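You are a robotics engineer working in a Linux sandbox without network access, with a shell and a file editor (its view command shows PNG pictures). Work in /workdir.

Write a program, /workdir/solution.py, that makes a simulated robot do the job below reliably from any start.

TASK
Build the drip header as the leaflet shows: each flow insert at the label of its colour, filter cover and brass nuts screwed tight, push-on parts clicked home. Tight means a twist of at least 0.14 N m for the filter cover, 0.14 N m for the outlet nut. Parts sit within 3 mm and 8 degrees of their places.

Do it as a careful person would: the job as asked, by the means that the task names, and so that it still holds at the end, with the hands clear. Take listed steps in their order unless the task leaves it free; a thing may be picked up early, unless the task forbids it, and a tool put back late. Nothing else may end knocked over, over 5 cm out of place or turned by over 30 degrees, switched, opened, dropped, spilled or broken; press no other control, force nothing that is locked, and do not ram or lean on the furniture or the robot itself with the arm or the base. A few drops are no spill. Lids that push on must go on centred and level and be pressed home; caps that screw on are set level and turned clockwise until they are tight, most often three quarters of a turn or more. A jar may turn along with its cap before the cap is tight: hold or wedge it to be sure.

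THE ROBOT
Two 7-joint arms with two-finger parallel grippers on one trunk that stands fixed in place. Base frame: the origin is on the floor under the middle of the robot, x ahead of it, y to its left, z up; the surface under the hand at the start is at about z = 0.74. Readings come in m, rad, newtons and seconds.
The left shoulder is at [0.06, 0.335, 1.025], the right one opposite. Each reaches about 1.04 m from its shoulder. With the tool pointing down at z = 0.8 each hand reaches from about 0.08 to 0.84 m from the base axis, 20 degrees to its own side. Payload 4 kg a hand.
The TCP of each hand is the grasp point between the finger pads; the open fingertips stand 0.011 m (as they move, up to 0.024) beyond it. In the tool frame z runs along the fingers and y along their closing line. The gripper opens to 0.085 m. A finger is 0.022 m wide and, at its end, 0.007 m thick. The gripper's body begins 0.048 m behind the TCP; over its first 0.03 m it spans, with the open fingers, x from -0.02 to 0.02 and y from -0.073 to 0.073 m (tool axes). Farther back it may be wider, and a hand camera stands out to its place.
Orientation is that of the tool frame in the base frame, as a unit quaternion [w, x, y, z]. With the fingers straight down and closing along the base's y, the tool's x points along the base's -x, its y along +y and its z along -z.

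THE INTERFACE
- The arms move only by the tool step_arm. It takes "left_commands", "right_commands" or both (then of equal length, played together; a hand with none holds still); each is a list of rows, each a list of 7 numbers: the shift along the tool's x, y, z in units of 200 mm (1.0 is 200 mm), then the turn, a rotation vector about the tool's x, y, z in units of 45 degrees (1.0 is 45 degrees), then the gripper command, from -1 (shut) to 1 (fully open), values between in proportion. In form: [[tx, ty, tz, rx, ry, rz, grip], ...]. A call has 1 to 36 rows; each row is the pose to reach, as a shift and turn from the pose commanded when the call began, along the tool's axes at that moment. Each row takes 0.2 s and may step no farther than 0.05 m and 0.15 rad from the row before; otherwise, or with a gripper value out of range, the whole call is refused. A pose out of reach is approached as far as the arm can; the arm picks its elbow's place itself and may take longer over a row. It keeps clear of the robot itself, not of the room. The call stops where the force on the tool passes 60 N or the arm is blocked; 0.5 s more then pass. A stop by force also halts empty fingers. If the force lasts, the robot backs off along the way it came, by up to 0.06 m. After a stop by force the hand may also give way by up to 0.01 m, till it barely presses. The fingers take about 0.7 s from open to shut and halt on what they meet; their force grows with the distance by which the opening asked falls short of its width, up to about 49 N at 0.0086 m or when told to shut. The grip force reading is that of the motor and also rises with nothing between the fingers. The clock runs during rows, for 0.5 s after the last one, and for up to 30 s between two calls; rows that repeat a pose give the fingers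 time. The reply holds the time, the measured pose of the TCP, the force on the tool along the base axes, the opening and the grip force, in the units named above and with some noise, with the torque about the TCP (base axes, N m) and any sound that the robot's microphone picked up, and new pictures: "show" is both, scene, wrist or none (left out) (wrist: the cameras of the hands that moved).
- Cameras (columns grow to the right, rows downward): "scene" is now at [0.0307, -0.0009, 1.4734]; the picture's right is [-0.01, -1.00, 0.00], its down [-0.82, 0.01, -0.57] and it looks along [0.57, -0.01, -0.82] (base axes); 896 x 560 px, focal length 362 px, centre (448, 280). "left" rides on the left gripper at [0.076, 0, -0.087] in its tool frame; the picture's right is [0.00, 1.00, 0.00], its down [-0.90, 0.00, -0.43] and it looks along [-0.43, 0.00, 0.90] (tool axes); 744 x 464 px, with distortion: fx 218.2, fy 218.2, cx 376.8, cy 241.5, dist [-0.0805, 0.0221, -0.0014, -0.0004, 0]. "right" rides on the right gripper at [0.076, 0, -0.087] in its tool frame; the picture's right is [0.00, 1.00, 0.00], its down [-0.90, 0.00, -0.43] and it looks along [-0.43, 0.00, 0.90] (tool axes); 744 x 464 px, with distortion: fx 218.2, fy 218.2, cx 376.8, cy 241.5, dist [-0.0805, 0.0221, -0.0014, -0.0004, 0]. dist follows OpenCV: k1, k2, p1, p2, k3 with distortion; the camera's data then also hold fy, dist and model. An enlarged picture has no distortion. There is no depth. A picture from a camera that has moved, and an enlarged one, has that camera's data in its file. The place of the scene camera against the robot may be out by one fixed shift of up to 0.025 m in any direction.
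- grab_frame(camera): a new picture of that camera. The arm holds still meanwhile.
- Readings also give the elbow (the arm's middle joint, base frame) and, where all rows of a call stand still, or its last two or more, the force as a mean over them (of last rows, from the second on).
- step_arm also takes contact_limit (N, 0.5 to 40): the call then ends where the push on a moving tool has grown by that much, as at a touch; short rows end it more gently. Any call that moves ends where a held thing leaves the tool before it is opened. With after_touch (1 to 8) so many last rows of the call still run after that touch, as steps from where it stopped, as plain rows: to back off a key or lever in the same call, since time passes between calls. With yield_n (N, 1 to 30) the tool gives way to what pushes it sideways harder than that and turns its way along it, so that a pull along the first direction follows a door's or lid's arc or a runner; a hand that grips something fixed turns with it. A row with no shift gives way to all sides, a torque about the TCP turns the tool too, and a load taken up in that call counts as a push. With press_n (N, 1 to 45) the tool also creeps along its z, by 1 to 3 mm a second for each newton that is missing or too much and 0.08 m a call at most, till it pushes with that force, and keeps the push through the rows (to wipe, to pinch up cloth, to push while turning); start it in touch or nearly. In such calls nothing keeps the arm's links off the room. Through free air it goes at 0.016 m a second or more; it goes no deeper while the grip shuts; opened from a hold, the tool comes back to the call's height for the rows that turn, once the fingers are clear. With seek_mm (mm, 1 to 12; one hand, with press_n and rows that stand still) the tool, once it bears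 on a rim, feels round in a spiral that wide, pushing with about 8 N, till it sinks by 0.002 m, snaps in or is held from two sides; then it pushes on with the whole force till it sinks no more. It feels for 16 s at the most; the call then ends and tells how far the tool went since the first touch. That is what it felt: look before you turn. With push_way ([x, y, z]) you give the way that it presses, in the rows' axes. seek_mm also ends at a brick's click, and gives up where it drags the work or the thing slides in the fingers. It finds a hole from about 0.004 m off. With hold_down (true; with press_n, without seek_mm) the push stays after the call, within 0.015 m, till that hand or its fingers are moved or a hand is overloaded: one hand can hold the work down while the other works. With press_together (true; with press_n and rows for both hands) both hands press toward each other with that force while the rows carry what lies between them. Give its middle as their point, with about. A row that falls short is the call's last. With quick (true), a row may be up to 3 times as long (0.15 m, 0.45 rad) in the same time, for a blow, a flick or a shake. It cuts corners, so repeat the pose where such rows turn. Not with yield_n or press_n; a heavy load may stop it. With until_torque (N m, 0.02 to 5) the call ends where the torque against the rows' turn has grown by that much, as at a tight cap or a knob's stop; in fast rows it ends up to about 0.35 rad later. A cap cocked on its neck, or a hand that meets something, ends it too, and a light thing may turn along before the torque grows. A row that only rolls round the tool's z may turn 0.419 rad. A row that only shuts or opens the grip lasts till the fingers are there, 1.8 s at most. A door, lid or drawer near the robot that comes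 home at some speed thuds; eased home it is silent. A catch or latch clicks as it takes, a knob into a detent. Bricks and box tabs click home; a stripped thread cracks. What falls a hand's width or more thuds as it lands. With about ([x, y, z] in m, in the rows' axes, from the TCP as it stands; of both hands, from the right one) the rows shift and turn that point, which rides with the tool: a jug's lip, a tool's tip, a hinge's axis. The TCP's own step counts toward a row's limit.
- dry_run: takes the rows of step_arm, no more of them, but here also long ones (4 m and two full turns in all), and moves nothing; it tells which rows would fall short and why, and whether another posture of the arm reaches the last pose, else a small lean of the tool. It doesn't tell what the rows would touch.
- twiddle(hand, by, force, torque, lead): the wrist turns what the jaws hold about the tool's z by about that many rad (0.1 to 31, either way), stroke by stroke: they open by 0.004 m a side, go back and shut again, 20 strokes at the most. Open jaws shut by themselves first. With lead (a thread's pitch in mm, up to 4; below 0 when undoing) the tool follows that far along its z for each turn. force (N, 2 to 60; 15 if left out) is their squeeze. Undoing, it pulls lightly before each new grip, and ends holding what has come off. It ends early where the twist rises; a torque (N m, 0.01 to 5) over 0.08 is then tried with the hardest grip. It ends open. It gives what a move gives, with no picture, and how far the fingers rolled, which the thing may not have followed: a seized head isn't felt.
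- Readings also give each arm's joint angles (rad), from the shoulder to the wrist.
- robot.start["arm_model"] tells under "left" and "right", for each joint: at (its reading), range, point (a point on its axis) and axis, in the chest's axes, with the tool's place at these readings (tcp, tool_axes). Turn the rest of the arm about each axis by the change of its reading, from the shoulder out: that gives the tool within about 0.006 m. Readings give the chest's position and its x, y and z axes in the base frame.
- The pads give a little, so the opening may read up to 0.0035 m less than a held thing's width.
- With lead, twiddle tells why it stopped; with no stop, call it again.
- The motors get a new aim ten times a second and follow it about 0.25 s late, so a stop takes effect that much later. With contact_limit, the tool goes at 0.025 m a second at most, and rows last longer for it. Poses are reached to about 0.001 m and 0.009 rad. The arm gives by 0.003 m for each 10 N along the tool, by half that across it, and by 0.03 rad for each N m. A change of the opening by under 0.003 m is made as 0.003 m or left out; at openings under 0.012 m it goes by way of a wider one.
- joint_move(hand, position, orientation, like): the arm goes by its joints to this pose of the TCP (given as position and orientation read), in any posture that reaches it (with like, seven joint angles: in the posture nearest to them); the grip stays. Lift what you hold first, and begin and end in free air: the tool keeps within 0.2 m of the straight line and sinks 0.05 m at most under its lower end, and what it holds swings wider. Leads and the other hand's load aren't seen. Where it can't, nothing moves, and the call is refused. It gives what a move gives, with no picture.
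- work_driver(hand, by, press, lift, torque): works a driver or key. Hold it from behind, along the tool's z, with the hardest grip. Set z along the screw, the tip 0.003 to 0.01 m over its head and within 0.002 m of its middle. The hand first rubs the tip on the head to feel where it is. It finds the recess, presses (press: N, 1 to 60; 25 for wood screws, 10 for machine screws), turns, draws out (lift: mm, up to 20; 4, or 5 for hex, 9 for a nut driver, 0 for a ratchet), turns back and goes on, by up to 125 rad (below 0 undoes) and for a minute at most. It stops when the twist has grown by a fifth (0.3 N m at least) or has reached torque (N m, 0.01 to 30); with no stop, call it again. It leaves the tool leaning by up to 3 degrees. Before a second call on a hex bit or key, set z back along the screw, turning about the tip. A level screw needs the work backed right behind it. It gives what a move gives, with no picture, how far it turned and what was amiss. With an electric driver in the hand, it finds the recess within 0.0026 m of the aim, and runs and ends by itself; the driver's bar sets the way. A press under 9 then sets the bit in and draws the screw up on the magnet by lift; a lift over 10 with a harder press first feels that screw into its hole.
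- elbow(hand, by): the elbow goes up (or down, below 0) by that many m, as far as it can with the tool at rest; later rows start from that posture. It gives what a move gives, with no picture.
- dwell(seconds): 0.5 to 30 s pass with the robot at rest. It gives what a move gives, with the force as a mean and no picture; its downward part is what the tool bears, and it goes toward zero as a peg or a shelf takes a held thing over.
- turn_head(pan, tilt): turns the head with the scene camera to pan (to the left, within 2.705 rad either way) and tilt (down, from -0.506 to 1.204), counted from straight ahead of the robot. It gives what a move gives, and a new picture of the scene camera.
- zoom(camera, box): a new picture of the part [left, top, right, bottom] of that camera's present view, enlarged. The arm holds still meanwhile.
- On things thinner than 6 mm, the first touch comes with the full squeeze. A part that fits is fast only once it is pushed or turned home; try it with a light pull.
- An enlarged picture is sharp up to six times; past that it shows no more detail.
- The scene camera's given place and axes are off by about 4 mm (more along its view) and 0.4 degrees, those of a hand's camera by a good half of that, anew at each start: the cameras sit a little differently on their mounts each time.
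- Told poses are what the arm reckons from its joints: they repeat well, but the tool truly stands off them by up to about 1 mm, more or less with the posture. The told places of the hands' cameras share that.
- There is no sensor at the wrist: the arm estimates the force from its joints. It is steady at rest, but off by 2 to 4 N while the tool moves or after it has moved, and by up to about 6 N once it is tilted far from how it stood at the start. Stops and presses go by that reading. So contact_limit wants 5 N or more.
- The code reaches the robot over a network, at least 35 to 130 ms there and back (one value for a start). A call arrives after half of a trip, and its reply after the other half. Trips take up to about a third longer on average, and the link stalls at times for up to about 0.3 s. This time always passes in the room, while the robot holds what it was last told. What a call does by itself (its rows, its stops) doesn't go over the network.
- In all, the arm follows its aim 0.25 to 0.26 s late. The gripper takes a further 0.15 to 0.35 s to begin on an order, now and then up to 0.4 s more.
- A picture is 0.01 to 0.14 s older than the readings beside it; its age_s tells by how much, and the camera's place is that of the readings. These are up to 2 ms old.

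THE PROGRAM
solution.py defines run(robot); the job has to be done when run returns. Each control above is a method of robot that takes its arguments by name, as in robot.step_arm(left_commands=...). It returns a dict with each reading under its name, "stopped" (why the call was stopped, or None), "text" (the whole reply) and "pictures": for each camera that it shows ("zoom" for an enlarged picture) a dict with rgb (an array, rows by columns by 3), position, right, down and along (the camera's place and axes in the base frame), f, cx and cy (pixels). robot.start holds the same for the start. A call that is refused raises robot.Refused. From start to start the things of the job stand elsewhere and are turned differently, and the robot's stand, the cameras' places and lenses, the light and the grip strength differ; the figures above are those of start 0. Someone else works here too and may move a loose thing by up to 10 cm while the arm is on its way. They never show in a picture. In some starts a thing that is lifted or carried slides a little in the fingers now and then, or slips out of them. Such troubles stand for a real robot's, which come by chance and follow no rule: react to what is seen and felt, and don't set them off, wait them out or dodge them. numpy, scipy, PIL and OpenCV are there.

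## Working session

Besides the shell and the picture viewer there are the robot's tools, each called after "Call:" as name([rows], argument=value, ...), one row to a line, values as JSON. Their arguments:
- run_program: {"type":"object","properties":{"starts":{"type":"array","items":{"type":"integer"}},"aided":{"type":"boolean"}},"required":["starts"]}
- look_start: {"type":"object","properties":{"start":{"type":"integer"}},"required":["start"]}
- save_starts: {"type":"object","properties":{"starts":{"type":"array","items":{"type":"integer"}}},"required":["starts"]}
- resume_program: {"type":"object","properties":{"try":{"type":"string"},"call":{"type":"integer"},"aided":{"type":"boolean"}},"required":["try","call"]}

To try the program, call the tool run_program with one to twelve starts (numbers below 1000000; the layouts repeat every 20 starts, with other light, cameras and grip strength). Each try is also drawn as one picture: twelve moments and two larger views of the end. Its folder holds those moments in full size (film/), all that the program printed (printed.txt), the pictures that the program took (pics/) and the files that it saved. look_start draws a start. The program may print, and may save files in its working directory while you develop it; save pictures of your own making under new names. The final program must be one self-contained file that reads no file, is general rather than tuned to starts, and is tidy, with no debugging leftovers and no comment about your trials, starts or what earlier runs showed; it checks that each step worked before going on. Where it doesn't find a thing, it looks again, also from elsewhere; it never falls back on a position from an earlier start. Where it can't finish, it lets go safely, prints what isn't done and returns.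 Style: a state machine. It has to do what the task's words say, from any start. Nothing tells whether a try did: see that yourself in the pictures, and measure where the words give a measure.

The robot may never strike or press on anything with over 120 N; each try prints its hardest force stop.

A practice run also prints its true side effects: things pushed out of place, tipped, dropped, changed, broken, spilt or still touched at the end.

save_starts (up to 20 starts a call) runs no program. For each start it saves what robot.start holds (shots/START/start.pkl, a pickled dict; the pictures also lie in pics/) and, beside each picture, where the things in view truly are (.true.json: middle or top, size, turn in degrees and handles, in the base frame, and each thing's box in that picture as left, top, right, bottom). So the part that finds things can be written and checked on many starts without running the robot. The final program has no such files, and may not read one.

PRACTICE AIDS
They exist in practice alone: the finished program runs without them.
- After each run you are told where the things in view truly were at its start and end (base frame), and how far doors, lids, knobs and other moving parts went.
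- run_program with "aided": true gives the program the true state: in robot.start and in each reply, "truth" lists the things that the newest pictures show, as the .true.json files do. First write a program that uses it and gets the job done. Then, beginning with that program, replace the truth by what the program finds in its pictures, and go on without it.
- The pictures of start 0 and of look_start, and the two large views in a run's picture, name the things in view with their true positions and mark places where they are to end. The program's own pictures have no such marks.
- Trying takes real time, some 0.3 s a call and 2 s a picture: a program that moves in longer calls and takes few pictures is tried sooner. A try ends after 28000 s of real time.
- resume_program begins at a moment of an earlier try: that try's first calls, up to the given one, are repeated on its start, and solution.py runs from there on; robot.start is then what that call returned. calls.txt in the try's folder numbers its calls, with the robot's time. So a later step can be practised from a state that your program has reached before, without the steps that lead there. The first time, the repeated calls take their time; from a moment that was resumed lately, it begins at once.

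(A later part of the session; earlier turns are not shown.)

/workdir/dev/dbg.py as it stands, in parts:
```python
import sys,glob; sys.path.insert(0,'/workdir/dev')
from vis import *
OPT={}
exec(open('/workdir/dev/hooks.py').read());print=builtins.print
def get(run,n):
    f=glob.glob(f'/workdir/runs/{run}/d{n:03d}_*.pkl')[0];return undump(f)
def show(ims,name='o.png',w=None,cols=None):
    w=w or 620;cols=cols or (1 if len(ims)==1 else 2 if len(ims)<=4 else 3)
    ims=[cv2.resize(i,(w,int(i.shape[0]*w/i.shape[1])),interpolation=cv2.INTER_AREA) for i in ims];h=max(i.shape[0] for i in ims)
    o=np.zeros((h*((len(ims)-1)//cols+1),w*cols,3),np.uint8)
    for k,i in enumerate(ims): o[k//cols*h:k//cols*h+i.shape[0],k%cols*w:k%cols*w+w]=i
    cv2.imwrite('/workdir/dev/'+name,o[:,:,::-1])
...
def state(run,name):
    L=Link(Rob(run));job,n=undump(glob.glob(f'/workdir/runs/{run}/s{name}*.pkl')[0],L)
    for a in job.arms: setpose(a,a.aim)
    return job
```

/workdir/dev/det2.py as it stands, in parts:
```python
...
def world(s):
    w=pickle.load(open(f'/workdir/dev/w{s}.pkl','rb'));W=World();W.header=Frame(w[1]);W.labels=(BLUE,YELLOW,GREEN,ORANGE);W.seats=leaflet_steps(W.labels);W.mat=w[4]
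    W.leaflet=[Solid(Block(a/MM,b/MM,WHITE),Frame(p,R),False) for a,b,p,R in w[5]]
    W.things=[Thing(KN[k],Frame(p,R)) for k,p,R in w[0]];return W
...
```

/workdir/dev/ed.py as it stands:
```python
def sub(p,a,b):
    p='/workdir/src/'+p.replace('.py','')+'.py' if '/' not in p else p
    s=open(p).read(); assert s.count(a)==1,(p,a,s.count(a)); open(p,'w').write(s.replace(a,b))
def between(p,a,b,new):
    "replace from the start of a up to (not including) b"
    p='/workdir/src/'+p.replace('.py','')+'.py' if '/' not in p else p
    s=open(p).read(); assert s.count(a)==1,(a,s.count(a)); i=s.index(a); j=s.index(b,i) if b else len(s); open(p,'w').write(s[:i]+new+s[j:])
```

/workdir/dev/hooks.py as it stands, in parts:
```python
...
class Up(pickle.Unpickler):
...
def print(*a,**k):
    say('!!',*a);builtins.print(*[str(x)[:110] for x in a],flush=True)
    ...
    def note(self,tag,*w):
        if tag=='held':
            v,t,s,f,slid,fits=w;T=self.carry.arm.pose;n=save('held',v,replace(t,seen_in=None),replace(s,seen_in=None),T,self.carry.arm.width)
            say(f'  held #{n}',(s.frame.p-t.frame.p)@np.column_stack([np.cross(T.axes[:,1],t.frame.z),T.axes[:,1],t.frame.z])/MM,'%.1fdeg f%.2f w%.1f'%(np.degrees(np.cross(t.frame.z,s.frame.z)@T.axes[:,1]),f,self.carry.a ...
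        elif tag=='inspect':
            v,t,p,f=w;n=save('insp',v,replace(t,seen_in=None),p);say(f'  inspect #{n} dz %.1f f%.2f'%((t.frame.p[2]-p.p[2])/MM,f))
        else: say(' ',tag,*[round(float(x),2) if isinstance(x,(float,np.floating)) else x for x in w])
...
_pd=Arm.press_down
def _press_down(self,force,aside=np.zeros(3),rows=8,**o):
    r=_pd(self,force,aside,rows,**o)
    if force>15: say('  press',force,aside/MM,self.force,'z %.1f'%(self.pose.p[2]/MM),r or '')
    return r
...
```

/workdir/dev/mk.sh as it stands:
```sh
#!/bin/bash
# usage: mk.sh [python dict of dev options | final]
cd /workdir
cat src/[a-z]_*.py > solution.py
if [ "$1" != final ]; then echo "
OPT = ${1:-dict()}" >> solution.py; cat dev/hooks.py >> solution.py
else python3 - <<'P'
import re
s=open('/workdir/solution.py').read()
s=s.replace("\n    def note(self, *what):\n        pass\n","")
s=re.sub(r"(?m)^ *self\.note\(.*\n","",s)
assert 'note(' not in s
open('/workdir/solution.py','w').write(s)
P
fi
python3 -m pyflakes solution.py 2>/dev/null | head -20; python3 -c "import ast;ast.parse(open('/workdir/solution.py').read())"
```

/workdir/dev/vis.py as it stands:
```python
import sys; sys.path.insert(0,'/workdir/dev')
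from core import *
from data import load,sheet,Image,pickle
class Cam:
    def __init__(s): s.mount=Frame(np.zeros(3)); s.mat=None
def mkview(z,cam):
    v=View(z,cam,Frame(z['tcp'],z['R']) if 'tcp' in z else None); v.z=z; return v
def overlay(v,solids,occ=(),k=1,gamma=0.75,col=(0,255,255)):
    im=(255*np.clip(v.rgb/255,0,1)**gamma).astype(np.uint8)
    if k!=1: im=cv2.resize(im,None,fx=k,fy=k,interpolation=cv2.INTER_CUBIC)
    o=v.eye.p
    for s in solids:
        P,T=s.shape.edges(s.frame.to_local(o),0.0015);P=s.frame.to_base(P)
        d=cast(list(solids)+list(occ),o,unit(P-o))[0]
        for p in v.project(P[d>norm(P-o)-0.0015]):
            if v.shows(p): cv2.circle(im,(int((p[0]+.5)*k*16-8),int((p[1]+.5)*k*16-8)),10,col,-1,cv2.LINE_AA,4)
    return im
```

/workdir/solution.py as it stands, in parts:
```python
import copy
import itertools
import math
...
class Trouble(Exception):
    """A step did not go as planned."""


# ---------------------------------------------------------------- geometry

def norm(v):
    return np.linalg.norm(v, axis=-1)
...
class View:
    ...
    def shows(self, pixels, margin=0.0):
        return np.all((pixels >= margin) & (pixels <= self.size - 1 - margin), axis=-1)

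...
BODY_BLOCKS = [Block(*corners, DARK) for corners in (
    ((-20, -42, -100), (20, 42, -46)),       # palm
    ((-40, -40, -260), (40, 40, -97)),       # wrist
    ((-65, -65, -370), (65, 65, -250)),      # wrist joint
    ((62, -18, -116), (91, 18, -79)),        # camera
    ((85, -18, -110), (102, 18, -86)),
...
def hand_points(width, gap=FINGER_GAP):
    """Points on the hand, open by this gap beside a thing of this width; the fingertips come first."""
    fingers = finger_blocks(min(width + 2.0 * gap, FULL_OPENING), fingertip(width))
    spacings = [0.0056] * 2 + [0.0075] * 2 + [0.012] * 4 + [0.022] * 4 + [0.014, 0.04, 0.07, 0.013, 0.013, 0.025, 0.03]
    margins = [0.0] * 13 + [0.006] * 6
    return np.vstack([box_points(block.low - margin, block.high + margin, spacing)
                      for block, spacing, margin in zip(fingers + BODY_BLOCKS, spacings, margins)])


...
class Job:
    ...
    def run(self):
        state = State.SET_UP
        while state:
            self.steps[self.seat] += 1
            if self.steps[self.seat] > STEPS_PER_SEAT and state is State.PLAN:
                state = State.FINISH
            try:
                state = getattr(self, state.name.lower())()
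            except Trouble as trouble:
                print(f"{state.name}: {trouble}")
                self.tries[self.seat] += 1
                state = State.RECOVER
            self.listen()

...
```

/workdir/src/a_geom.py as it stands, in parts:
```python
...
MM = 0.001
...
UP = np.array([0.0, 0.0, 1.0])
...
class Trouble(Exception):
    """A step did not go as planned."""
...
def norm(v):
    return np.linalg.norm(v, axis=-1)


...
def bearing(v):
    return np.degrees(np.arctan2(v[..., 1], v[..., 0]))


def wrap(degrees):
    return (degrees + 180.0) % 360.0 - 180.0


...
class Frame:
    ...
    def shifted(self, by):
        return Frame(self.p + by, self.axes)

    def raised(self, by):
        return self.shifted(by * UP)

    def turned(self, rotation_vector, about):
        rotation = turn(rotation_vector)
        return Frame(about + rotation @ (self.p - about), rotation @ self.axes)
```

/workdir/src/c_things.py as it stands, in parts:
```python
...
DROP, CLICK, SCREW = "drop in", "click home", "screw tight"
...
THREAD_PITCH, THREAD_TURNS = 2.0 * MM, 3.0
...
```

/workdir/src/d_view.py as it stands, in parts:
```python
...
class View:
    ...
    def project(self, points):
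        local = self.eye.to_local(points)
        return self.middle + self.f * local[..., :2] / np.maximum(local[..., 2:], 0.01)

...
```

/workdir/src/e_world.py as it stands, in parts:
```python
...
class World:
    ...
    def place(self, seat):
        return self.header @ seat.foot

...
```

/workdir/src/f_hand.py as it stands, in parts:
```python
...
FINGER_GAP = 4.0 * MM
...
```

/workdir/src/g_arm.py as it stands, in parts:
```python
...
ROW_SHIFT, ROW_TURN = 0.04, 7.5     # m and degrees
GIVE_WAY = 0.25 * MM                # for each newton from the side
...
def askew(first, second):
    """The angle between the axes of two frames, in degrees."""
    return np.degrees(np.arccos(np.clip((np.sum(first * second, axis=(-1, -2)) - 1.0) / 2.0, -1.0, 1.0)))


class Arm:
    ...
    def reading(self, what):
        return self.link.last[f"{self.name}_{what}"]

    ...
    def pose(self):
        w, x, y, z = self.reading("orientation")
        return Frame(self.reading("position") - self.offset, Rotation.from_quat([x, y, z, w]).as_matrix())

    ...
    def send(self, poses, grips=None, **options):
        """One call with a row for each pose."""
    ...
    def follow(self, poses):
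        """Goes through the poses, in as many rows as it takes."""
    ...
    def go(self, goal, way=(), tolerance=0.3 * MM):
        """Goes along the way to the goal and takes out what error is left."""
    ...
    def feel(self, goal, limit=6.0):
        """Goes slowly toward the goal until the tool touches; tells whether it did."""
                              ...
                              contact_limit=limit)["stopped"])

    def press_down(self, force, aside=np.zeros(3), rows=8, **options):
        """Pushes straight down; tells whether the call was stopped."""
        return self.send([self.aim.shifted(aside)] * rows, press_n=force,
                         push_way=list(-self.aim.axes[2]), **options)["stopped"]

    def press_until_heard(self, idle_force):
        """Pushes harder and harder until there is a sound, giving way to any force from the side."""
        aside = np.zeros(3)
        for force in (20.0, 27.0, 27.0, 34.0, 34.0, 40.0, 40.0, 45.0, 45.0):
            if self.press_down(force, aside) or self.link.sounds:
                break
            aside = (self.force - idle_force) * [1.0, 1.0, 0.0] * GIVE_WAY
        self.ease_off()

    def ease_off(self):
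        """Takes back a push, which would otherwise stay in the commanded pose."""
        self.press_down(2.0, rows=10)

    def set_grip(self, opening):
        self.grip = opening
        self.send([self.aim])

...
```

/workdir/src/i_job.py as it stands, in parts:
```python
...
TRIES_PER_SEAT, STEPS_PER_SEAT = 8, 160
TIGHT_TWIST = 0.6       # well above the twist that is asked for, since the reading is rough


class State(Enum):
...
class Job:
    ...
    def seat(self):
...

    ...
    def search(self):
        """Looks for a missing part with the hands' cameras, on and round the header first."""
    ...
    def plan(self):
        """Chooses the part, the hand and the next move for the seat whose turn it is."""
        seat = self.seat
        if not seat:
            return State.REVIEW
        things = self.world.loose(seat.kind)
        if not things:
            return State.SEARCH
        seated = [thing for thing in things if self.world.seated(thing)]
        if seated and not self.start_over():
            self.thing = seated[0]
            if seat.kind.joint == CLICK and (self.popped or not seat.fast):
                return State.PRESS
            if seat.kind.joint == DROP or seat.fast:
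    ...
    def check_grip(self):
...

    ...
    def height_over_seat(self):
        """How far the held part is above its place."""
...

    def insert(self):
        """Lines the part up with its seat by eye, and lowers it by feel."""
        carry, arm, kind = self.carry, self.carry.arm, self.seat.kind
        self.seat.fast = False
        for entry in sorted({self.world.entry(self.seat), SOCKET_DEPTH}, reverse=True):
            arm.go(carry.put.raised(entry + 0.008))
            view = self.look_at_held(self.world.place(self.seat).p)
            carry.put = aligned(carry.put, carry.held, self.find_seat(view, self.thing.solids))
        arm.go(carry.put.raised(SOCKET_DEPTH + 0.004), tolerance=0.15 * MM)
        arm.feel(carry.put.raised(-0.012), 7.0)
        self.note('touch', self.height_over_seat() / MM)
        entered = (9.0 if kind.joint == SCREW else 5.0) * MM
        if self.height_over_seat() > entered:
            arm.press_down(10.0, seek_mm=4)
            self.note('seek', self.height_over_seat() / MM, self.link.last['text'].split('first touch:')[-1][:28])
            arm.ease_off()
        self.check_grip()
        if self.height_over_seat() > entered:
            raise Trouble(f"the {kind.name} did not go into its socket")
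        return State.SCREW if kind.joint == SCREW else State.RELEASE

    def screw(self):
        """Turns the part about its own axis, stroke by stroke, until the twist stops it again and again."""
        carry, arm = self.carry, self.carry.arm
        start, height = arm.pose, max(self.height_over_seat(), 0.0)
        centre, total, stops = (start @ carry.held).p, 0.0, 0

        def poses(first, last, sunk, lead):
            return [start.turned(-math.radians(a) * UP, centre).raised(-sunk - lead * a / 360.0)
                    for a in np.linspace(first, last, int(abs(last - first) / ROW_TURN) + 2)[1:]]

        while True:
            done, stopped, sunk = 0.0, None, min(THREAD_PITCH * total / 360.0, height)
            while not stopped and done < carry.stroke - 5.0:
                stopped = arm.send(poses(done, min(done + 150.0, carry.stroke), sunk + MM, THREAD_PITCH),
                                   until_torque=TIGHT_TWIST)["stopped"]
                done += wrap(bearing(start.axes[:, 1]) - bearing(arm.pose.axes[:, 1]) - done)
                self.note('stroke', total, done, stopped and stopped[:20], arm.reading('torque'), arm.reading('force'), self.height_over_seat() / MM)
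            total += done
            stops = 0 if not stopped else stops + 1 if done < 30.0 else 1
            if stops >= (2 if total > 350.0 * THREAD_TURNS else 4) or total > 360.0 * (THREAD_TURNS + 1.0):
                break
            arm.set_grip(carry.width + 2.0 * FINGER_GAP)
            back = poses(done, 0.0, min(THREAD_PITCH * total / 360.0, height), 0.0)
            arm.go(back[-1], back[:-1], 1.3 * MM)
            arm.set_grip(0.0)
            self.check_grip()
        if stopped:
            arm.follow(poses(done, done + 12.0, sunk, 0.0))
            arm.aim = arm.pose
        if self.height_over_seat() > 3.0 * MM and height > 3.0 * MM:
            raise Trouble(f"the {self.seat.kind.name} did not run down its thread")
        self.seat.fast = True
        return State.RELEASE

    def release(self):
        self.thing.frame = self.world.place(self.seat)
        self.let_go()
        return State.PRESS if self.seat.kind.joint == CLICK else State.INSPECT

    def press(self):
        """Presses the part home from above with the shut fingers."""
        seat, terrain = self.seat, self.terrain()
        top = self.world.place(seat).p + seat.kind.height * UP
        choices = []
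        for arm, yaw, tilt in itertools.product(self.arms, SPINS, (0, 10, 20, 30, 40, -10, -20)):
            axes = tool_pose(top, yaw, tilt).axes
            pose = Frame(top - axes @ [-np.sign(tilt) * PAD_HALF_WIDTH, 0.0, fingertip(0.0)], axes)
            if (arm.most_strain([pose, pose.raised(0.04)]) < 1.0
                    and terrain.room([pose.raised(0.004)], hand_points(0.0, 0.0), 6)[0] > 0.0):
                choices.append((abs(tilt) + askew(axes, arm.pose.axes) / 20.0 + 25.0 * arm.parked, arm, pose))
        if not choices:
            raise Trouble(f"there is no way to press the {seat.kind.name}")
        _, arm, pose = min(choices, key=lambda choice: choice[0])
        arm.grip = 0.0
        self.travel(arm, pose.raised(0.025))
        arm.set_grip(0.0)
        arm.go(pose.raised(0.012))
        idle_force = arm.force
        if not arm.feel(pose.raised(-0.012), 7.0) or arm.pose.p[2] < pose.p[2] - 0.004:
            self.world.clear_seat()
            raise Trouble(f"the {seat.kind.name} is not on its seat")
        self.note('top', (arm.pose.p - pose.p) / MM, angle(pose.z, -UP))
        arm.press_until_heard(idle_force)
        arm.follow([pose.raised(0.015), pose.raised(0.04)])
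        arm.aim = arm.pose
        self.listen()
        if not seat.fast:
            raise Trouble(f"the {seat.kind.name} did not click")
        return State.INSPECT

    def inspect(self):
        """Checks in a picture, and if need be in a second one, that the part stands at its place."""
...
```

```bash
cd /workdir; awk '/GRASP air vent/{f=1} /GRASP pressure gauge/{f=0} f' runs/021_start106/log.txt | cut -c1-190; echo ==111; awk '/GRASP air vent/{f=1} /GRASP pressure gauge/{f=0} f' runs/021_start111/log.txt | cut -c1-190
```

```text
[280 538s] GRASP air vent left lean 85  looks 1 (0.481,0.331,0.771) q209 t-35 r-0 s0.84 -> (0.767,-0.119,0.839) q92 t50 r0 s0.77 seat 
[299 565s]   held #25 [-0.18  0.21  0.  ] -0.3deg f0.72 w25.2 
[299 565s]   seat [-0.75 -0.17 -0.07] 0.85
[304 572s]   touch 0.58
[313 585s]   top [ 0.58  0.93 -0.3 ] 30.0
[314 587s]   press 20.0 [0. 0. 0.] [-6.7  6.6 19. ] z 859.8 
[315 589s]   press 27.0 [-2.    1.35  0.  ] [-7.7  7.4 27.3] z 859.7 
[316 592s]   press 27.0 [-2.25  1.55  0.  ] [-1.7  2.6  3. ] z 860.5 stopped in row 8 (left hand): the arm was blocked; the commanded pose is now the measured one
[318 595s] !! PRESS: the air vent did not click
[318 595s] RECOVER
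[322 607s] SURVEY
[326 607s]   update #26 16 -> 16
[333 626s]   top [ 1.07 -0.12  0.83] 10.0
[334 628s]   press 20.0 [0. 0. 0.] [-3.4 -2.6 20.2] z 860.5 
[335 630s]   press 27.0 [-0.78 -1.23  0.  ] [-3.5 -1.8 27.1] z 860.3 
[336 632s]   press 27.0 [-0.8  -1.02  0.  ] [-3.2 -1.  27. ] z 860.3 
[337 634s]   heard snap
[337 634s]   press 34.0 [-0.73 -0.82  0.  ] [-7.9 -1.  34.4] z 859.3 
[341 642s]   seat [-0.16 -0.49  0.06] 0.63
[341 642s]   inspect #27 dz -0.3 f1.00
[345 656s]   update #28 15 -> 15
==111
[307 631s] GRASP air vent left lean 85  looks 1 (0.360,0.182,0.772) q166 t-35 r-0 s0.74 -> (0.717,-0.168,0.839) q87 t50 r0 s0.82 seat 
[324 657s]   held #26 [-0.94  0.34  0.  ] -0.2deg f0.54 w25.6 
[324 657s]   seat [ 0.28 -0.07 -0.03] 0.81
[329 663s]   touch 12.2
[330 668s]   seek -0.47  [-0.0009, 0.0003, -0.0128]

[331 671s] !! INSERT: the air vent did not go into its socket
[331 671s] RECOVER
[336 684s] SURVEY
[340 684s]   update #27 16 -> 16
[340 684s] !! PRESS: there is no way to press the air vent
[340 684s] RECOVER
[340 684s] SURVEY
[344 684s]   update #28 16 -> 16
[347 703s]   update #29 16 -> 16
[347 703s] GRASP air vent right lean 0  looks 1 (0.721,-0.186,0.850) q242 t0 r0 s0.60 -> (0.721,-0.186,0.850) q197 t0 r0 s0.60 seat 
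[363 725s]   held #30 [-0.29  0.58  0.  ] 0.2deg f0.70 w25.2 
[363 725s]   seat [ 0.09 -0.01  0.1 ] 0.73
[368 732s]   touch 1.31
[377 744s]   top [0.89 0.1  1.21] 0.0
[378 746s]   press 20.0 [0. 0. 0.] [-6.5 -3.4 20.2] z 859.3 
[379 749s]   press 27.0 [-1.5 -0.6  0. ] [-6.  -3.8 26.6] z 859.2 
[380 751s]   press 27.0 [-1.38 -0.7   0.  ] [-3.9 -2.9 26.2] z 859.2 
[381 753s]   heard snap
[381 753s]   press 34.0 [-0.85 -0.47  0.  ] [-6.2 -3.1 34.6] z 858.1 
[385 762s]   seat [0.21 0.08 0.34] 0.64
[385 762s]   inspect #31 dz -0.3 f1.00
[388 773s]   update #32 15 -> 15
```

```bash
cd /workdir && python3 - <<'E'
import glob,re,collections
R=collections.defaultdict(list)
for f in sorted(glob.glob('runs/021_*/log.txt')):
    kind=None;last=None
    for l in open(f):
        m=re.search(r'GRASP (.*?) (left|right) lean',l)
        if m: kind=m.group(1)
        if ' top ' in l: R[kind].append([0,l.split()[-1]])
        m=re.search(r'press (\d+)',l)
        if m: R[kind][-1][0]+=1
for k in R: print(k,' '.join(f'{a}@{float(b):.0f}' for a,b in R[k]))
E
grep -h "review" runs/021_*/log.txt | grep "gauge\|cover" | awk '{printf "%s:%s ",$5,$6}'; echo; grep -c "crack" runs/021_*/log.txt | tr '\n' ' '; grep -h heard runs/021_*/log.txt | sed 's/.*heard//' | sort | uniq -c
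```

```text
cartridge cap 1@10 1@20 1@20 1@10 1@20 1@0 2@10 1@0 1@10 1@10 1@30 2@20
air vent 1@0 2@10 3@30 4@10 2@0 4@0 4@0 4@0 2@0 2@0 1@0 3@20 2@10
pressure gauge 1@20 4@10 2@20 4@20 1@20 1@20 1@20 2@10 2@20 1@20 2@20 2@20
handwheel 2@0 1@0 1@0 4@0 4@10 6@10 2@0 2@0 2@10 2@10 4@10 4@0 2@0 4@0 1@0 1@0 1@0 2@0 2@0 2@0 1@0 2@0 4@0 4@0 4@0 1@0 4@0 4@0 1@10 4@10 4@0 1@0 2@0 1@10 1@10 1@0 2@0 1@0 2@0 2@0 1@20 4@20 4@10 2@10 4@10 2@10 1@10 4@0
cover:-0.06 gauge:0.36 cover:0.02 gauge:0.15 cover:-0.15 gauge:0.31 cover:0.03 gauge:0.55 cover:-0.12 gauge:0.22 cover:-0.17 gauge:0.19 cover:-0.29 gauge:0.27 cover:0.03 gauge:0.86 cover:-0.1 gauge:0.22 cover:-0.14 gauge:0.22 cover:0.1 gauge:0.34 cover:0.16 gauge:0.67 
runs/021_start101/log.txt:0 runs/021_start104/log.txt:0 runs/021_start106/log.txt:0 runs/021_start107/log.txt:0 runs/021_start109/log.txt:0 runs/021_start110/log.txt:0 runs/021_start111/log.txt:0 runs/021_start119/log.txt:0 runs/021_start138/log.txt:0 runs/021_start143/log.txt:0 runs/021_start32/log.txt:0 runs/021_start36/log.txt:0      84  snap
```

```bash
cd /workdir && sed -n 326,335p runs/021_start111/calls.txt | cut -c1-420; grep -h "seek" runs/0[12]*/log.txt | cut -c1-100; grep -h " touch " runs/021_*/log.txt | awk '{printf "%.0f ",$4}' | tr ' ' '\n' | sort -n | uniq -c | tr '\n' ';'
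```

```text
326 659.1 s step_arm
327 660.3 s step_arm
328 661.4 s step_arm
329 663.1 s step_arm
330 668.2 s step_arm
331 670.9 s step_arm
332 671.8 s step_arm
333 673.0 s step_arm
334 674.5 s step_arm
335 682.3 s step_arm
[209 392s]   seek 8.93  [0.0, -0.0004, -0.0003]
[508 926s]   seek -1.54  [-0.001, -0.0004, -0.0125]
[327 615s]   seek 0.14  [-0.0017, -0.0005, -0.0006]
[512 914s]   seek -2.44  [-0.0005, -0.0002, -0.0123]
[66 137s]   seek -1.64  [0.0007, -0.0003, -0.0115]
[493 906s]   seek -2.15  [-0.0022, -0.0001, 0.0]
[64 140s]   seek -0.59  [-0.0025, 0.0003, 0.0]
[339 665s]   seek 1.14  [0.0006, 0.0003, -0.0136]
[530 977s]   seek -3.61  [-0.002, -0.0006, -0.013]
[257 486s]   seek 3.28  [0.0004, -0.0035, -0.005]
[454 809s]   seek 1.68  [-0.001, -0.001, 0.0003]
[536 913s]   seek -3.94  [-0.0021, -0.0014, -0.0136]
[563 958s]   seek -3.4  [-0.0019, -0.0008, -0.0133]
[593 1003s]   seek -3.75  [-0.0019, -0.0009, -0.0132]
[615 1039s]   seek -3.85  [-0.0016, -0.0007, -0.0133]
[195 351s]   seek 6.4  [0.0003, 0.0005, -0.009]
[500 898s]   seek -3.71  [-0.0015, -0.0005, -0.0129]
[625 1135s]   seek -3.32  [-0.0012, -0.0005, -0.0126]
[298 542s]   seek 1.61  [-0.0008, 0.0003, -0.012]
[329 595s]   seek 2.48  [-0.0015, 0.0001, 0.0]
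[332 624s]   seek 0.34  [-0.0003, -0.0006, 0.0003]
[448 822s]   seek 1.04  [-0.0013, 0.0001, 0.0001]
[568 1015s]   seek -3.86  [-0.0017, 0.0001, -0.0127]
[626 1109s]   seek -3.53  [-0.0028, -0.0025, -0.0141]
[416 802s]   seek 1.79  [-0.0008, -0.0012, 0.0001]
[457 866s]   seek 1.97  [0.0002, -0.0013, -0.009]
[86 170s]   seek 0.63  [-0.0007, -0.0002, -0.012]
[333 655s]   seek 1.35  [-0.0007, 0.0009, -0.0003]
[150 291s]   seek 1.61  [-0.0024, -0.0007, -0.0005]
[147 280s]   seek 1.91  [-0.0004, -0.0003, -0.0118]
[325 658s]   seek 1.79  [-0.0013, -0.0005, -0.0007]
[366 732s]   seek 1.07  [-0.001, 0.001, 0.0002]
[523 910s]   seek 2.24  [-0.0007, 0.0, -0.0091]
[343 662s]   seek 2.11  [-0.0002, 0.0, -0.0117]
[564 1037s]   seek 0.03  [-0.0019, 0.0016, 0.0002]
[860 1658s]   seek 7.64  [-0.0002, 0.0001, -0.0012]
[127 250s]   seek 17.34  [0.0006, 0.0089, 0.0]
[445 871s]   seek 1.46  [-0.001, -0.0009, 0.0002]
[221 399s]   seek 6.33  [0.0014, 0.001, -0.0084]
[533 966s]   seek 0.81  [-0.0015, 0.0012, 0.0001]
[93 167s]   seek 1.5  [-0.0001, -0.0003, -0.0121]
[499 905s]   seek -2.52  [-0.0025, 0.0037, -0.0111]
[320 623s]   seek -0.09  [-0.0006, 0.0006, -0.0008]
[467 892s]   seek 1.36  [-0.0007, -0.0008, 0.0002]
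[511 968s]   seek 1.05  [-0.0017, -0.0016, 0.0]
[599 1112s]   seek 0.86  [-0.0023, 0.0006, 0.0001]
[67 141s]   seek 0.66  [-0.0022, -0.0009, 0.0]
[368 689s]   seek 2.0  [-0.0002, -0.0002, -0.0116]
[602 1048s]   seek 0.32  [0.0, 0.0001, -0.012]
[218 399s]   seek 6.93  [0.0008, 0.0002, -0.0083]
[282 553s]   seek 0.98  [0.0008, 0.001, -0.0133]
[606 1101s]   seek -5.47  [-0.0021, -0.0018, -0.0137]
[294 571s]   seek 1.39  [0.001, -0.0006, -0.0136]
[333 638s]   seek 1.23  [-0.0007, 0.0004, -0.009]
[412 771s]   seek 1.6  [-0.0005, -0.0008, 0.0003]
[172 348s]   seek 0.35  [-0.0012, 0.0, 0.0001]
[330 668s]   seek -0.47  [-0.0009, 0.0003, -0.0128]
[444 870s]   seek 1.73  [-0.001, 0.0005, 0.0002]
[510 991s]   seek -3.69  [-0.002, 0.0034, -0.011]
[550 1053s]   seek 1.77  [-0.0001, -0.0006, -0.009]
[127 227s]   seek -0.46  [-0.0005, 0.0005, -0.0113]
[272 536s]   seek 0.98  [-0.0026, 0.0009, -0.0005]
[430 804s]   seek 2.3  [-0.0012, -0.0008, 0.0001]
[264 531s]   seek 0.1  [-0.0016, 0.0013, -0.0003]
[344 676s]   seek 1.53  [-0.0012, -0.0002, -0.009]
[461 876s]   seek 2.01  [-0.0011, -0.0007, 0.0003]
[559 1072s]   seek 3.12  [0.0001, -0.0012, -0.0126]
[90 173s]   seek -0.17  [-0.0014, 0.0006, -0.0117]
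[268 505s]   seek -1.03  [-0.0005, 0.0, -0.0116]
[311 590s]   seek 0.45  [-0.0013, -0.0004, 0.0]
[448 825s]   seek 1.31  [-0.0011, -0.0009, 0.0003]
[561 1009s]   seek -0.55  [-0.0002, -0.0006, -0.0121]
      9 -1;     22 -0;     31 0;     38 1;     28 2;      1 3;     10 5;     44 6;      5 7;      1 8;      3 9;      7 10;      3 11;      6 12;      5 13;      1 14;      3 15;
```

```bash
cd /workdir && for s in 36 104 106 109 111 138 143; do echo == $s; grep -B2 -A5 '!! \(GRASP\|BRING\)' runs/021_start$s/log.txt | grep -v "RECOVER\|SURVEY\|inspect\| seat \[" | cut -c1-170; done
```

```text
== 36
[330 630s]   update #24 14 -> 14
[330 630s] GRASP handwheel right lean 0  looks 1 (0.548,-0.142,0.770) q293 t10 r0 s0.78 -> (0.719,0.021,0.818) q182 t10 r0 s0.66 seat 
[338 641s] !! GRASP: the handwheel is not in the fingers as it should be
[345 650s]   update #25 14 -> 14 lost ['handwheel'] new ['handwheel[458. -83. 748.]l0']
[347 662s]   update #26 14 -> 14
[347 662s] GRASP handwheel left lean 0  looks 1 (0.497,-0.037,0.771) q134 t10 r0 s0.86 -> (0.721,0.025,0.818) q209 t10 r0 s0.53 seat 
--
[845 1573s]   update #67 4 -> 4
[845 1573s] GRASP brass nut right lean 0  looks 1 (0.451,0.166,0.786) q308 t0 r0 s0.95 -> (0.674,-0.095,0.830) q294 t0 r0 s0.78 seat 225.0
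[857 1589s] !! BRING: the part slipped out of the right hand
[865 1601s]   update #68 3 -> 4 new ['brass nut[446. 205. 754.]l85']
[868 1616s]   update #69 4 -> 4
[868 1616s] GRASP brass nut left lean 91  looks 1 (0.445,0.215,0.769) q202 t-36 r-0 s0.92 -> (0.461,-0.224,0.777) q61 t55 r0 s0.82 mat 
== 104
[632 1143s]   update #54 6 -> 6
[632 1143s] GRASP brass nut right lean 91  looks 1 (0.580,-0.239,0.769) q41 t41 r0 s0.99 -> (0.457,-0.073,0.778) q149 t-50 r0 s0.69 mat 
[642 1160s] !! GRASP: the part slipped out of the right hand
[651 1172s]   update #55 5 -> 6 new ['brass nut[ 578. -249.  754.]l90']
[655 1189s]   update #56 6 -> 6
[655 1189s] GRASP brass nut left lean 91  looks 1 (0.578,-0.238,0.768) q75 t46 r0 s0.86 -> (0.457,-0.048,0.779) q223 t-45 r0 s0.74 mat 
== 106
[776 1396s]   update #63 5 -> 5
[776 1396s] GRASP brass nut left lean 0  looks 1 (0.450,-0.210,0.786) q54 t0 r0 s0.99 -> (0.673,0.014,0.830) q298 t0 r0 s0.81 seat 240.0
[787 1411s] !! GRASP: the part slipped out of the left hand
[794 1419s]   down 23.96
[802 1430s]   update #64 5 -> 5
[805 1444s]   update #65 5 -> 5
== 109
[704 1319s]   update #57 5 -> 5
[704 1319s] GRASP brass nut right lean 90  looks 1 (0.521,-0.224,0.768) q151 t-40 r-0 s0.67 -> (0.460,0.155,0.778) q307 t50 r0 s0.89 mat 
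[715 1336s] !! GRASP: the part slipped out of the right hand
[723 1345s]   update #58 4 -> 5 new ['brass nut[ 503. -212.  754.]l90']
[725 1358s]   update #59 5 -> 5
[725 1358s] GRASP brass nut right lean 90  looks 1 (0.512,-0.222,0.767) q150 t-45 r-0 s0.65 -> (0.460,0.155,0.779) q304 t45 r0 s0.87 mat 
== 111
[104 220s]   update #9 18 -> 18
[104 220s] GRASP cartridge cap left lean 91  looks 2 (0.708,0.348,0.773) q307 t-19 r0 s0.92 -> (0.449,0.179,0.772) q218 t-20 r0 s0.67 mat 
[112 235s] !! GRASP: the cartridge cap is not in the fingers as it should be
[120 248s]   update #10 18 -> 18 lost ['cartridge cap'] new ['cartridge cap[794. 301. 758.]l92']
[122 264s]   update #11 18 -> 18
[122 264s] GRASP cartridge cap left lean 92  looks 1 (0.777,0.311,0.774) q140 t18 r-0 s0.73 -> (0.450,0.178,0.772) q44 t20 r-4 s0.97 mat 
--
[465 915s]   update #38 13 -> 13
[465 915s] GRASP handwheel right lean 0  looks 1 (0.650,-0.352,0.769) q257 t0 r0 s0.59 -> (0.675,-0.036,0.817) q94 t0 r0 s0.56 seat 
[477 933s] !! BRING: the part slipped out of the right hand
[485 942s]   update #39 12 -> 13 new ['handwheel[ 642. -315.  748.]l0']
[487 952s]   update #40 13 -> 13
[487 952s] GRASP handwheel right lean 0  looks 1 (0.642,-0.315,0.769) q253 t0 r0 s0.61 -> (0.675,-0.036,0.817) q94 t0 r0 s0.56 seat 
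--
[1007 1941s]   update #83 3 -> 3
[1007 1941s] GRASP brass nut right lean 90  looks 1 (0.443,-0.227,0.768) q193 t-40 r-0 s0.98 -> (0.443,0.158,0.778) q306 t50 r0 s0.89 mat 
[1019 1960s] !! BRING: the part slipped out of the right hand
[1027 1969s]   update #84 2 -> 3 new ['brass nut[ 431. -185.  754.]l90']
[1029 1980s]   update #85 3 -> 3
[1029 1980s] GRASP brass nut right lean 90  looks 1 (0.428,-0.175,0.768) q206 t-40 r-0 s0.89 -> (0.443,0.158,0.778) q306 t50 r0 s0.89 mat 
== 138
[489 948s]   update #41 10 -> 10
[489 948s] GRASP blue flow insert right lean 85  looks 4 (0.432,0.181,0.767) q315 t5 r-0 s0.96 -> (0.458,-0.167,0.767) q202 t0 r-0 s0.95 mat 
[499 962s] !! GRASP: the blue flow insert is not in the fingers as it should be
[507 974s]   update #42 10 -> 10 lost ['blue flow insert'] new ['blue flow insert[428. 251. 746.]l92']
[509 985s]   update #43 10 -> 10
[509 985s] GRASP blue flow insert left lean 93  looks 1 (0.438,0.248,0.770) q180 t-17 r0 s0.60 -> (0.450,-0.163,0.769) q294 t-20 r0 s0.91 mat 
== 143
[432 788s]   update #33 11 -> 11
[432 788s] GRASP handwheel right lean 0  looks 1 (0.353,-0.085,0.770) q162 t-10 r0 s0.79 -> (0.675,-0.101,0.818) q270 t-10 r0 s0.59 seat 
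[442 801s] !! GRASP: the handwheel is not in the fingers as it should be
[449 809s]   update #34 11 -> 11 lost ['handwheel'] new ['handwheel[ 409. -159.  748.]l0']
[451 819s]   update #35 11 -> 11
[451 819s] GRASP handwheel right lean 0  looks 1 (0.410,-0.154,0.770) q203 t-10 r0 s0.79 -> (0.675,-0.101,0.818) q270 t-10 r0 s0.59 seat 
```

```bash
cd /workdir && cat > dev/screwstat.py <<'E'
import glob,re,collections,sys
R=collections.defaultdict(list)
for f in sorted(glob.glob('/workdir/runs/%s_*/log.txt'%sys.argv[1])):
    kind=None;cur=None
    for l in open(f):
        m=re.search(r'GRASP (.*?) (left|right) lean',l)
        if m: kind=m.group(1);cur=None
        m=re.search(r'stroke (\S+) (\S+) (None|stopped)',l)
        if m:
            if cur is None: cur=[];R[kind].append((f[14:-8],cur))
            cur.append((float(m.group(1))+float(m.group(2)),m.group(3)!='None',float(l.split()[-1])))
for k in R:
    print(k,len(R[k]))
    out=[]
    for run,c in R[k]:
        st=[round(a) for a,s,h in c if s]
        odd=not c[-1][1] or len(st)!=2 or not 1040<st[-2]<1200
        if odd: print('  ',run,st,'end',round(c[-1][0]),c[-1][1:])
        else: out.append(st[-1])
    print('  usual',len(out),min(out),max(out))
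E
python3 dev/screwstat.py '0[12][178]'
```

```text
filter cover 34
   017_start1 [0, 4, 9, 12] end 12 (True, -0.74)
   017_start11 [6, 13, 19, 24] end 24 (True, 0.95)
   017_start4 [100, 791, 1082, 1085] end 1085 (True, -1.65)
   021_start101 [326, 1088, 1101] end 1101 (True, 0.47)
  usual 30 1076 1105
brass nut 123
   017_start10 [1093, 1217, 1229] end 1229 (True, 0.13)
   017_start4 [1130, 1161, 1192, 1223, 1254, 1258] end 1258 (True, -0.41)
   017_start6 [1111, 1142, 1175, 1207, 1239, 1271, 1303, 1336, 1368, 1402, 1433, 1465] end 1465 (True, -0.93)
   018_start15 [1080, 1111, 1143, 1174, 1208, 1240, 1243] end 1243 (True, -0.37)
   018_start18 [1082, 1122, 1124] end 1124 (True, 0.12)
   018_start5 [1086, 1147, 1166] end 1166 (True, -0.51)
   018_start5 [1119, 1266, 1270] end 1270 (True, -0.4)
   021_start101 [1106, 1356, 1382] end 1382 (True, -0.4)
   021_start109 [1090, 1244, 1292, 1303] end 1303 (True, -0.15)
   021_start119 [1088, 1160, 1160] end 1160 (True, -0.34)
   021_start138 [1202, 1204] end 1204 (True, 0.15)
   021_start143 [1082, 1231, 1235] end 1235 (True, -0.16)
  usual 111 1082 1182
```

```bash
cd /workdir && cat > dev/e.py <<'E'
import sys; sys.path.insert(0,'/workdir/dev')
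from ed import *
between('g_arm','''    def press_until_heard(self''','''    def set_grip(self''','''    def press_until_heard(self, idle_force):
        """Pushes harder and harder until there is a sound, giving way to any force from the side."""
        aside = np.zeros(3)
        for force in (20.0, 27.0, 27.0, 34.0, 34.0, 40.0, 40.0, 45.0, 45.0):
            if self.press_down(force, aside) or self.link.sounds:
                break
            aside = (self.force - idle_force) * [1.0, 1.0, 0.0] * GIVE_WAY
            aside /= max(norm(aside) / (1.5 * MM), 1.0)
        self.ease_off(idle_force)

    def ease_off(self, idle_force):
        """Takes back a push, which would otherwise stay in the commanded pose."""
        self.press_down(max(idle_force[2], 0.0) + 2.5)

''')
sub('g_arm','''    def press_down(self, force, aside=np.zeros(3), rows=8, **options):''','''    def press_down(self, force, aside=(0.0, 0.0, 0.0), **options):''')
sub('g_arm','''[self.aim.shifted(aside)] * rows''','''[self.aim.shifted(aside)] * 8''')
between('i_job','''        arm.feel(carry.put.raised(-0.012), 7.0)''','''        return State.SCREW if kind.joint == SCREW else State.RELEASE''','''        idle_force = arm.force
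        arm.feel(carry.put.raised(-0.012), 7.0)
        height, entered = self.height_over_seat(), (9.0 if kind.joint == SCREW else 5.0) * MM
        self.note('touch', height / MM)
        if height > entered:
            arm.press_down(10.0, seek_mm=4)
            height = self.height_over_seat()
            self.note('seek', height / MM, self.link.last['text'].split('first touch:')[-1][:26], idle_force, arm.force)
            arm.ease_off(idle_force)
            self.note('eased', self.height_over_seat() / MM, arm.force)
        self.check_grip()
        if height > entered:
            raise Trouble(f"the {kind.name} did not go into its socket")
''')
sub('i_job','''        seat, terrain = self.seat, self.terrain()
        top = self.world.place(seat).p + seat.kind.height * UP
''','''        seat = self.seat
        self.thing.frame = self.world.place(seat)
        terrain, top = self.terrain(), self.thing.frame.p + seat.kind.height * UP
''')
sub('i_job','''abs(tilt) + askew(axes, arm.pose.axes) / 20.0 + 25.0 * arm.parked, arm, pose))''','''tilt ** 2 / 15.0 + askew(axes, arm.pose.axes) / 20.0 + 25.0 * arm.parked,
                                arm, pose))''')
between('i_job','''    def screw(self):''','''    def release(self):''','''    def screw(self):
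        """Turns the part about its own axis, stroke by stroke, until the twist stops it again and again."""
        carry, arm = self.carry, self.carry.arm
        start, height = arm.pose, max(self.height_over_seat(), 0.0)
        centre, total, stops = (start @ carry.held).p, 0.0, 0

        def poses(first, last, sunk, lead):
            return [start.turned(-math.radians(a) * UP, centre).raised(-sunk - lead * a / 360.0)
                    for a in np.linspace(first, last, int(abs(last - first) / ROW_TURN) + 2)[1:]]

        while True:
            done, stopped, sunk = 0.0, None, min(THREAD_PITCH * total / 360.0, height)
            twist = TIGHT_TWIST if total < 360.0 * (THREAD_TURNS + 0.5) else LEAST_TWIST
            while not stopped and done < carry.stroke - 5.0:
                stopped = arm.send(poses(done, min(done + 150.0, carry.stroke), sunk + MM, THREAD_PITCH),
                                   until_torque=twist)["stopped"]
                done += wrap(bearing(start.axes[:, 1]) - bearing(arm.pose.axes[:, 1]) - done)
                self.note('stroke', total, done, stopped and stopped[:20], arm.reading('torque'), arm.reading('force'), self.height_over_seat() / MM)
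            total += done
            stops = 0 if not stopped else stops + 1 if done < 30.0 else 1
            if stops >= (4 if total < 350.0 * THREAD_TURNS else 2 if total < 360.0 * (THREAD_TURNS + 1) else 1):
                break
            if total > 360.0 * (THREAD_TURNS + 3):
                raise Trouble(f"the {self.seat.kind.name} did not come tight")
            arm.set_grip(carry.width + 2.0 * FINGER_GAP)
            back = poses(done, 0.0, min(THREAD_PITCH * total / 360.0, height), 0.0)
            arm.go(back[-1], back[:-1], 1.3 * MM)
            arm.set_grip(0.0)
            self.check_grip()
        arm.follow(poses(done, done + 12.0, sunk, 0.0))
        arm.aim = arm.pose
        if self.height_over_seat() > 3.0 * MM and height > 3.0 * MM:
            raise Trouble(f"the {self.seat.kind.name} did not run down its thread")
        self.seat.fast = True
        return State.RELEASE

''')
sub('i_job','''TIGHT_TWIST = 0.6       # well above the twist that is asked for, since the reading is rough
''','''# Twists that end a stroke, in N m. The reading is rough, so both lie well above the one that is asked for;
# the lesser is for fingers that slip round a part that has run down its thread.
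TIGHT_TWIST, LEAST_TWIST = 0.6, 0.35
''')
E
python3 dev/e.py && python3 - <<'E'
s=open('/workdir/dev/hooks.py').read()
s=s.replace("def _press_down(self,force,aside=np.zeros(3),rows=8,**o):\n    r=_pd(self,force,aside,rows,**o)","def _press_down(self,force,aside=np.zeros(3),**o):\n    r=_pd(self,force,aside,**o)")
open('/workdir/dev/hooks.py','w').write(s)
E
dev/mk.sh; export OMP_NUM_THREADS=1 OPENBLAS_NUM_THREADS=1; cat > dev/t1.py <<'E'
from dbg import *
ims=[]
for s in (138,107,32,36):
    W,T,v,_=get(f'021_start{s}',1)
    im=np.clip(v.rgb,0,255).astype(np.uint8).copy()
    cv2.polylines(im,[v.project(W.mat).astype(np.int32)],True,(255,0,255),3);ims.append(im);print(W.mat[:,:2].round(3).tolist())
show(ims,w=760)
E
cd dev; python3 t1.py
```

```text
[[0.203, -0.656], [1.07, -0.655], [1.069, 0.706], [0.202, 0.705]]
[[0.203, -0.706], [1.07, -0.706], [1.07, 0.655], [0.203, 0.655]]
[[0.296, -0.757], [1.164, -0.755], [1.161, 0.608], [0.293, 0.606]]
[[0.248, -0.707], [1.12, -0.706], [1.119, 0.656], [0.247, 0.655]]
```

View /workdir/dev/o.png

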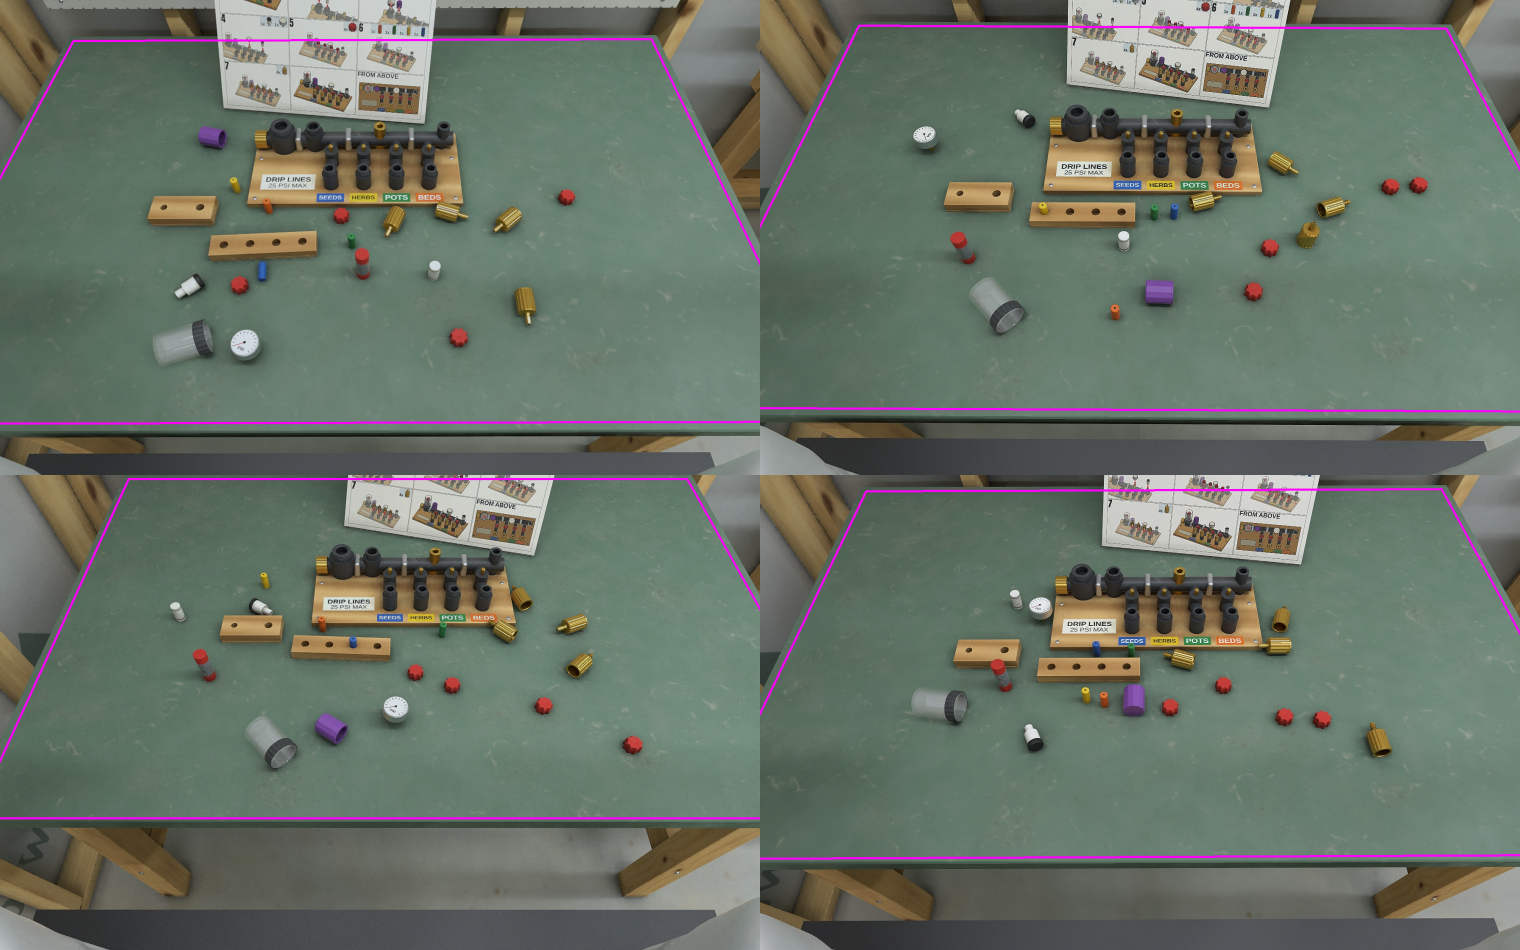

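```bash
cd /workdir && cat > dev/e.py <<'E'
import sys; sys.path.insert(0,'/workdir/dev')
from ed import *
sub('a_geom','''import copy
''','''"""Builds the drip header as its leaflet shows.

The header and the loose parts are found by fitting solid models to the colours and edges in the pictures.
A planner chooses hand and hold for each part, with stops on the mat where a part has to be stood up or passed
to the other hand. The state machine in Job fits the parts in the leaflet's order and checks each of them.
"""
import copy
''')
sub('a_geom','''    """A step did not go as planned."""
''','''    """A step did not go as planned."""


# A picture or a plan that cannot be worked out is a trouble like any other.
TROUBLES = (Trouble, ValueError, IndexError, cv2.error)
''')
sub('i_job','''            except Trouble as trouble:
                print(f"{state.name}: {trouble}")''','''            except TROUBLES as trouble:
                print(f"{state.name}: {trouble}")''')
sub('i_job','''        except Trouble as trouble:
            print(f"RECOVER: {trouble}")
            self.holding = False''','''        except TROUBLES as trouble:
            print(f"RECOVER: {trouble}")
            self.holding = False''')
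sub('i_job','''        except Trouble as trouble:
            print(f"FINISH: {trouble}")''','''        except TROUBLES as trouble:
            print(f"FINISH: {trouble}")''')
sub('f_hand','''    spacings = [0.0056] * 2 + [0.0075] * 2 + [0.012] * 4 + [0.022] * 4 + [0.014, 0.04, 0.07, 0.013, 0.013, 0.025, 0.03]
    margins = [0.0] * 13 + [0.006] * 6
''','''    spacings = MM * np.array([5.6] * 2 + [7.5] * 2 + [12] * 4 + [22] * 4 + [14, 40, 70, 13, 13, 25, 30])
    margins = MM * np.array([0] * (len(fingers) + 1) + [6] * (len(BODY_BLOCKS) - 1))
''')
E
python3 dev/e.py; dev/mk.sh final; awk 'length>116 {print FILENAME":"FNR": "$0}' solution.py; dev/mk.sh
```

```text
solution.py:1503:             if norm(self.pose.p - goal.p) < tolerance and askew(self.pose.axes, goal.axes) < 0.3 + tolerance / MM / 4:
solution.py:2091:             twists = freedom([sideways * np.cross(closing, up), 0.5 * MM * closing, lengthways * up], [0.05 * closing])
```

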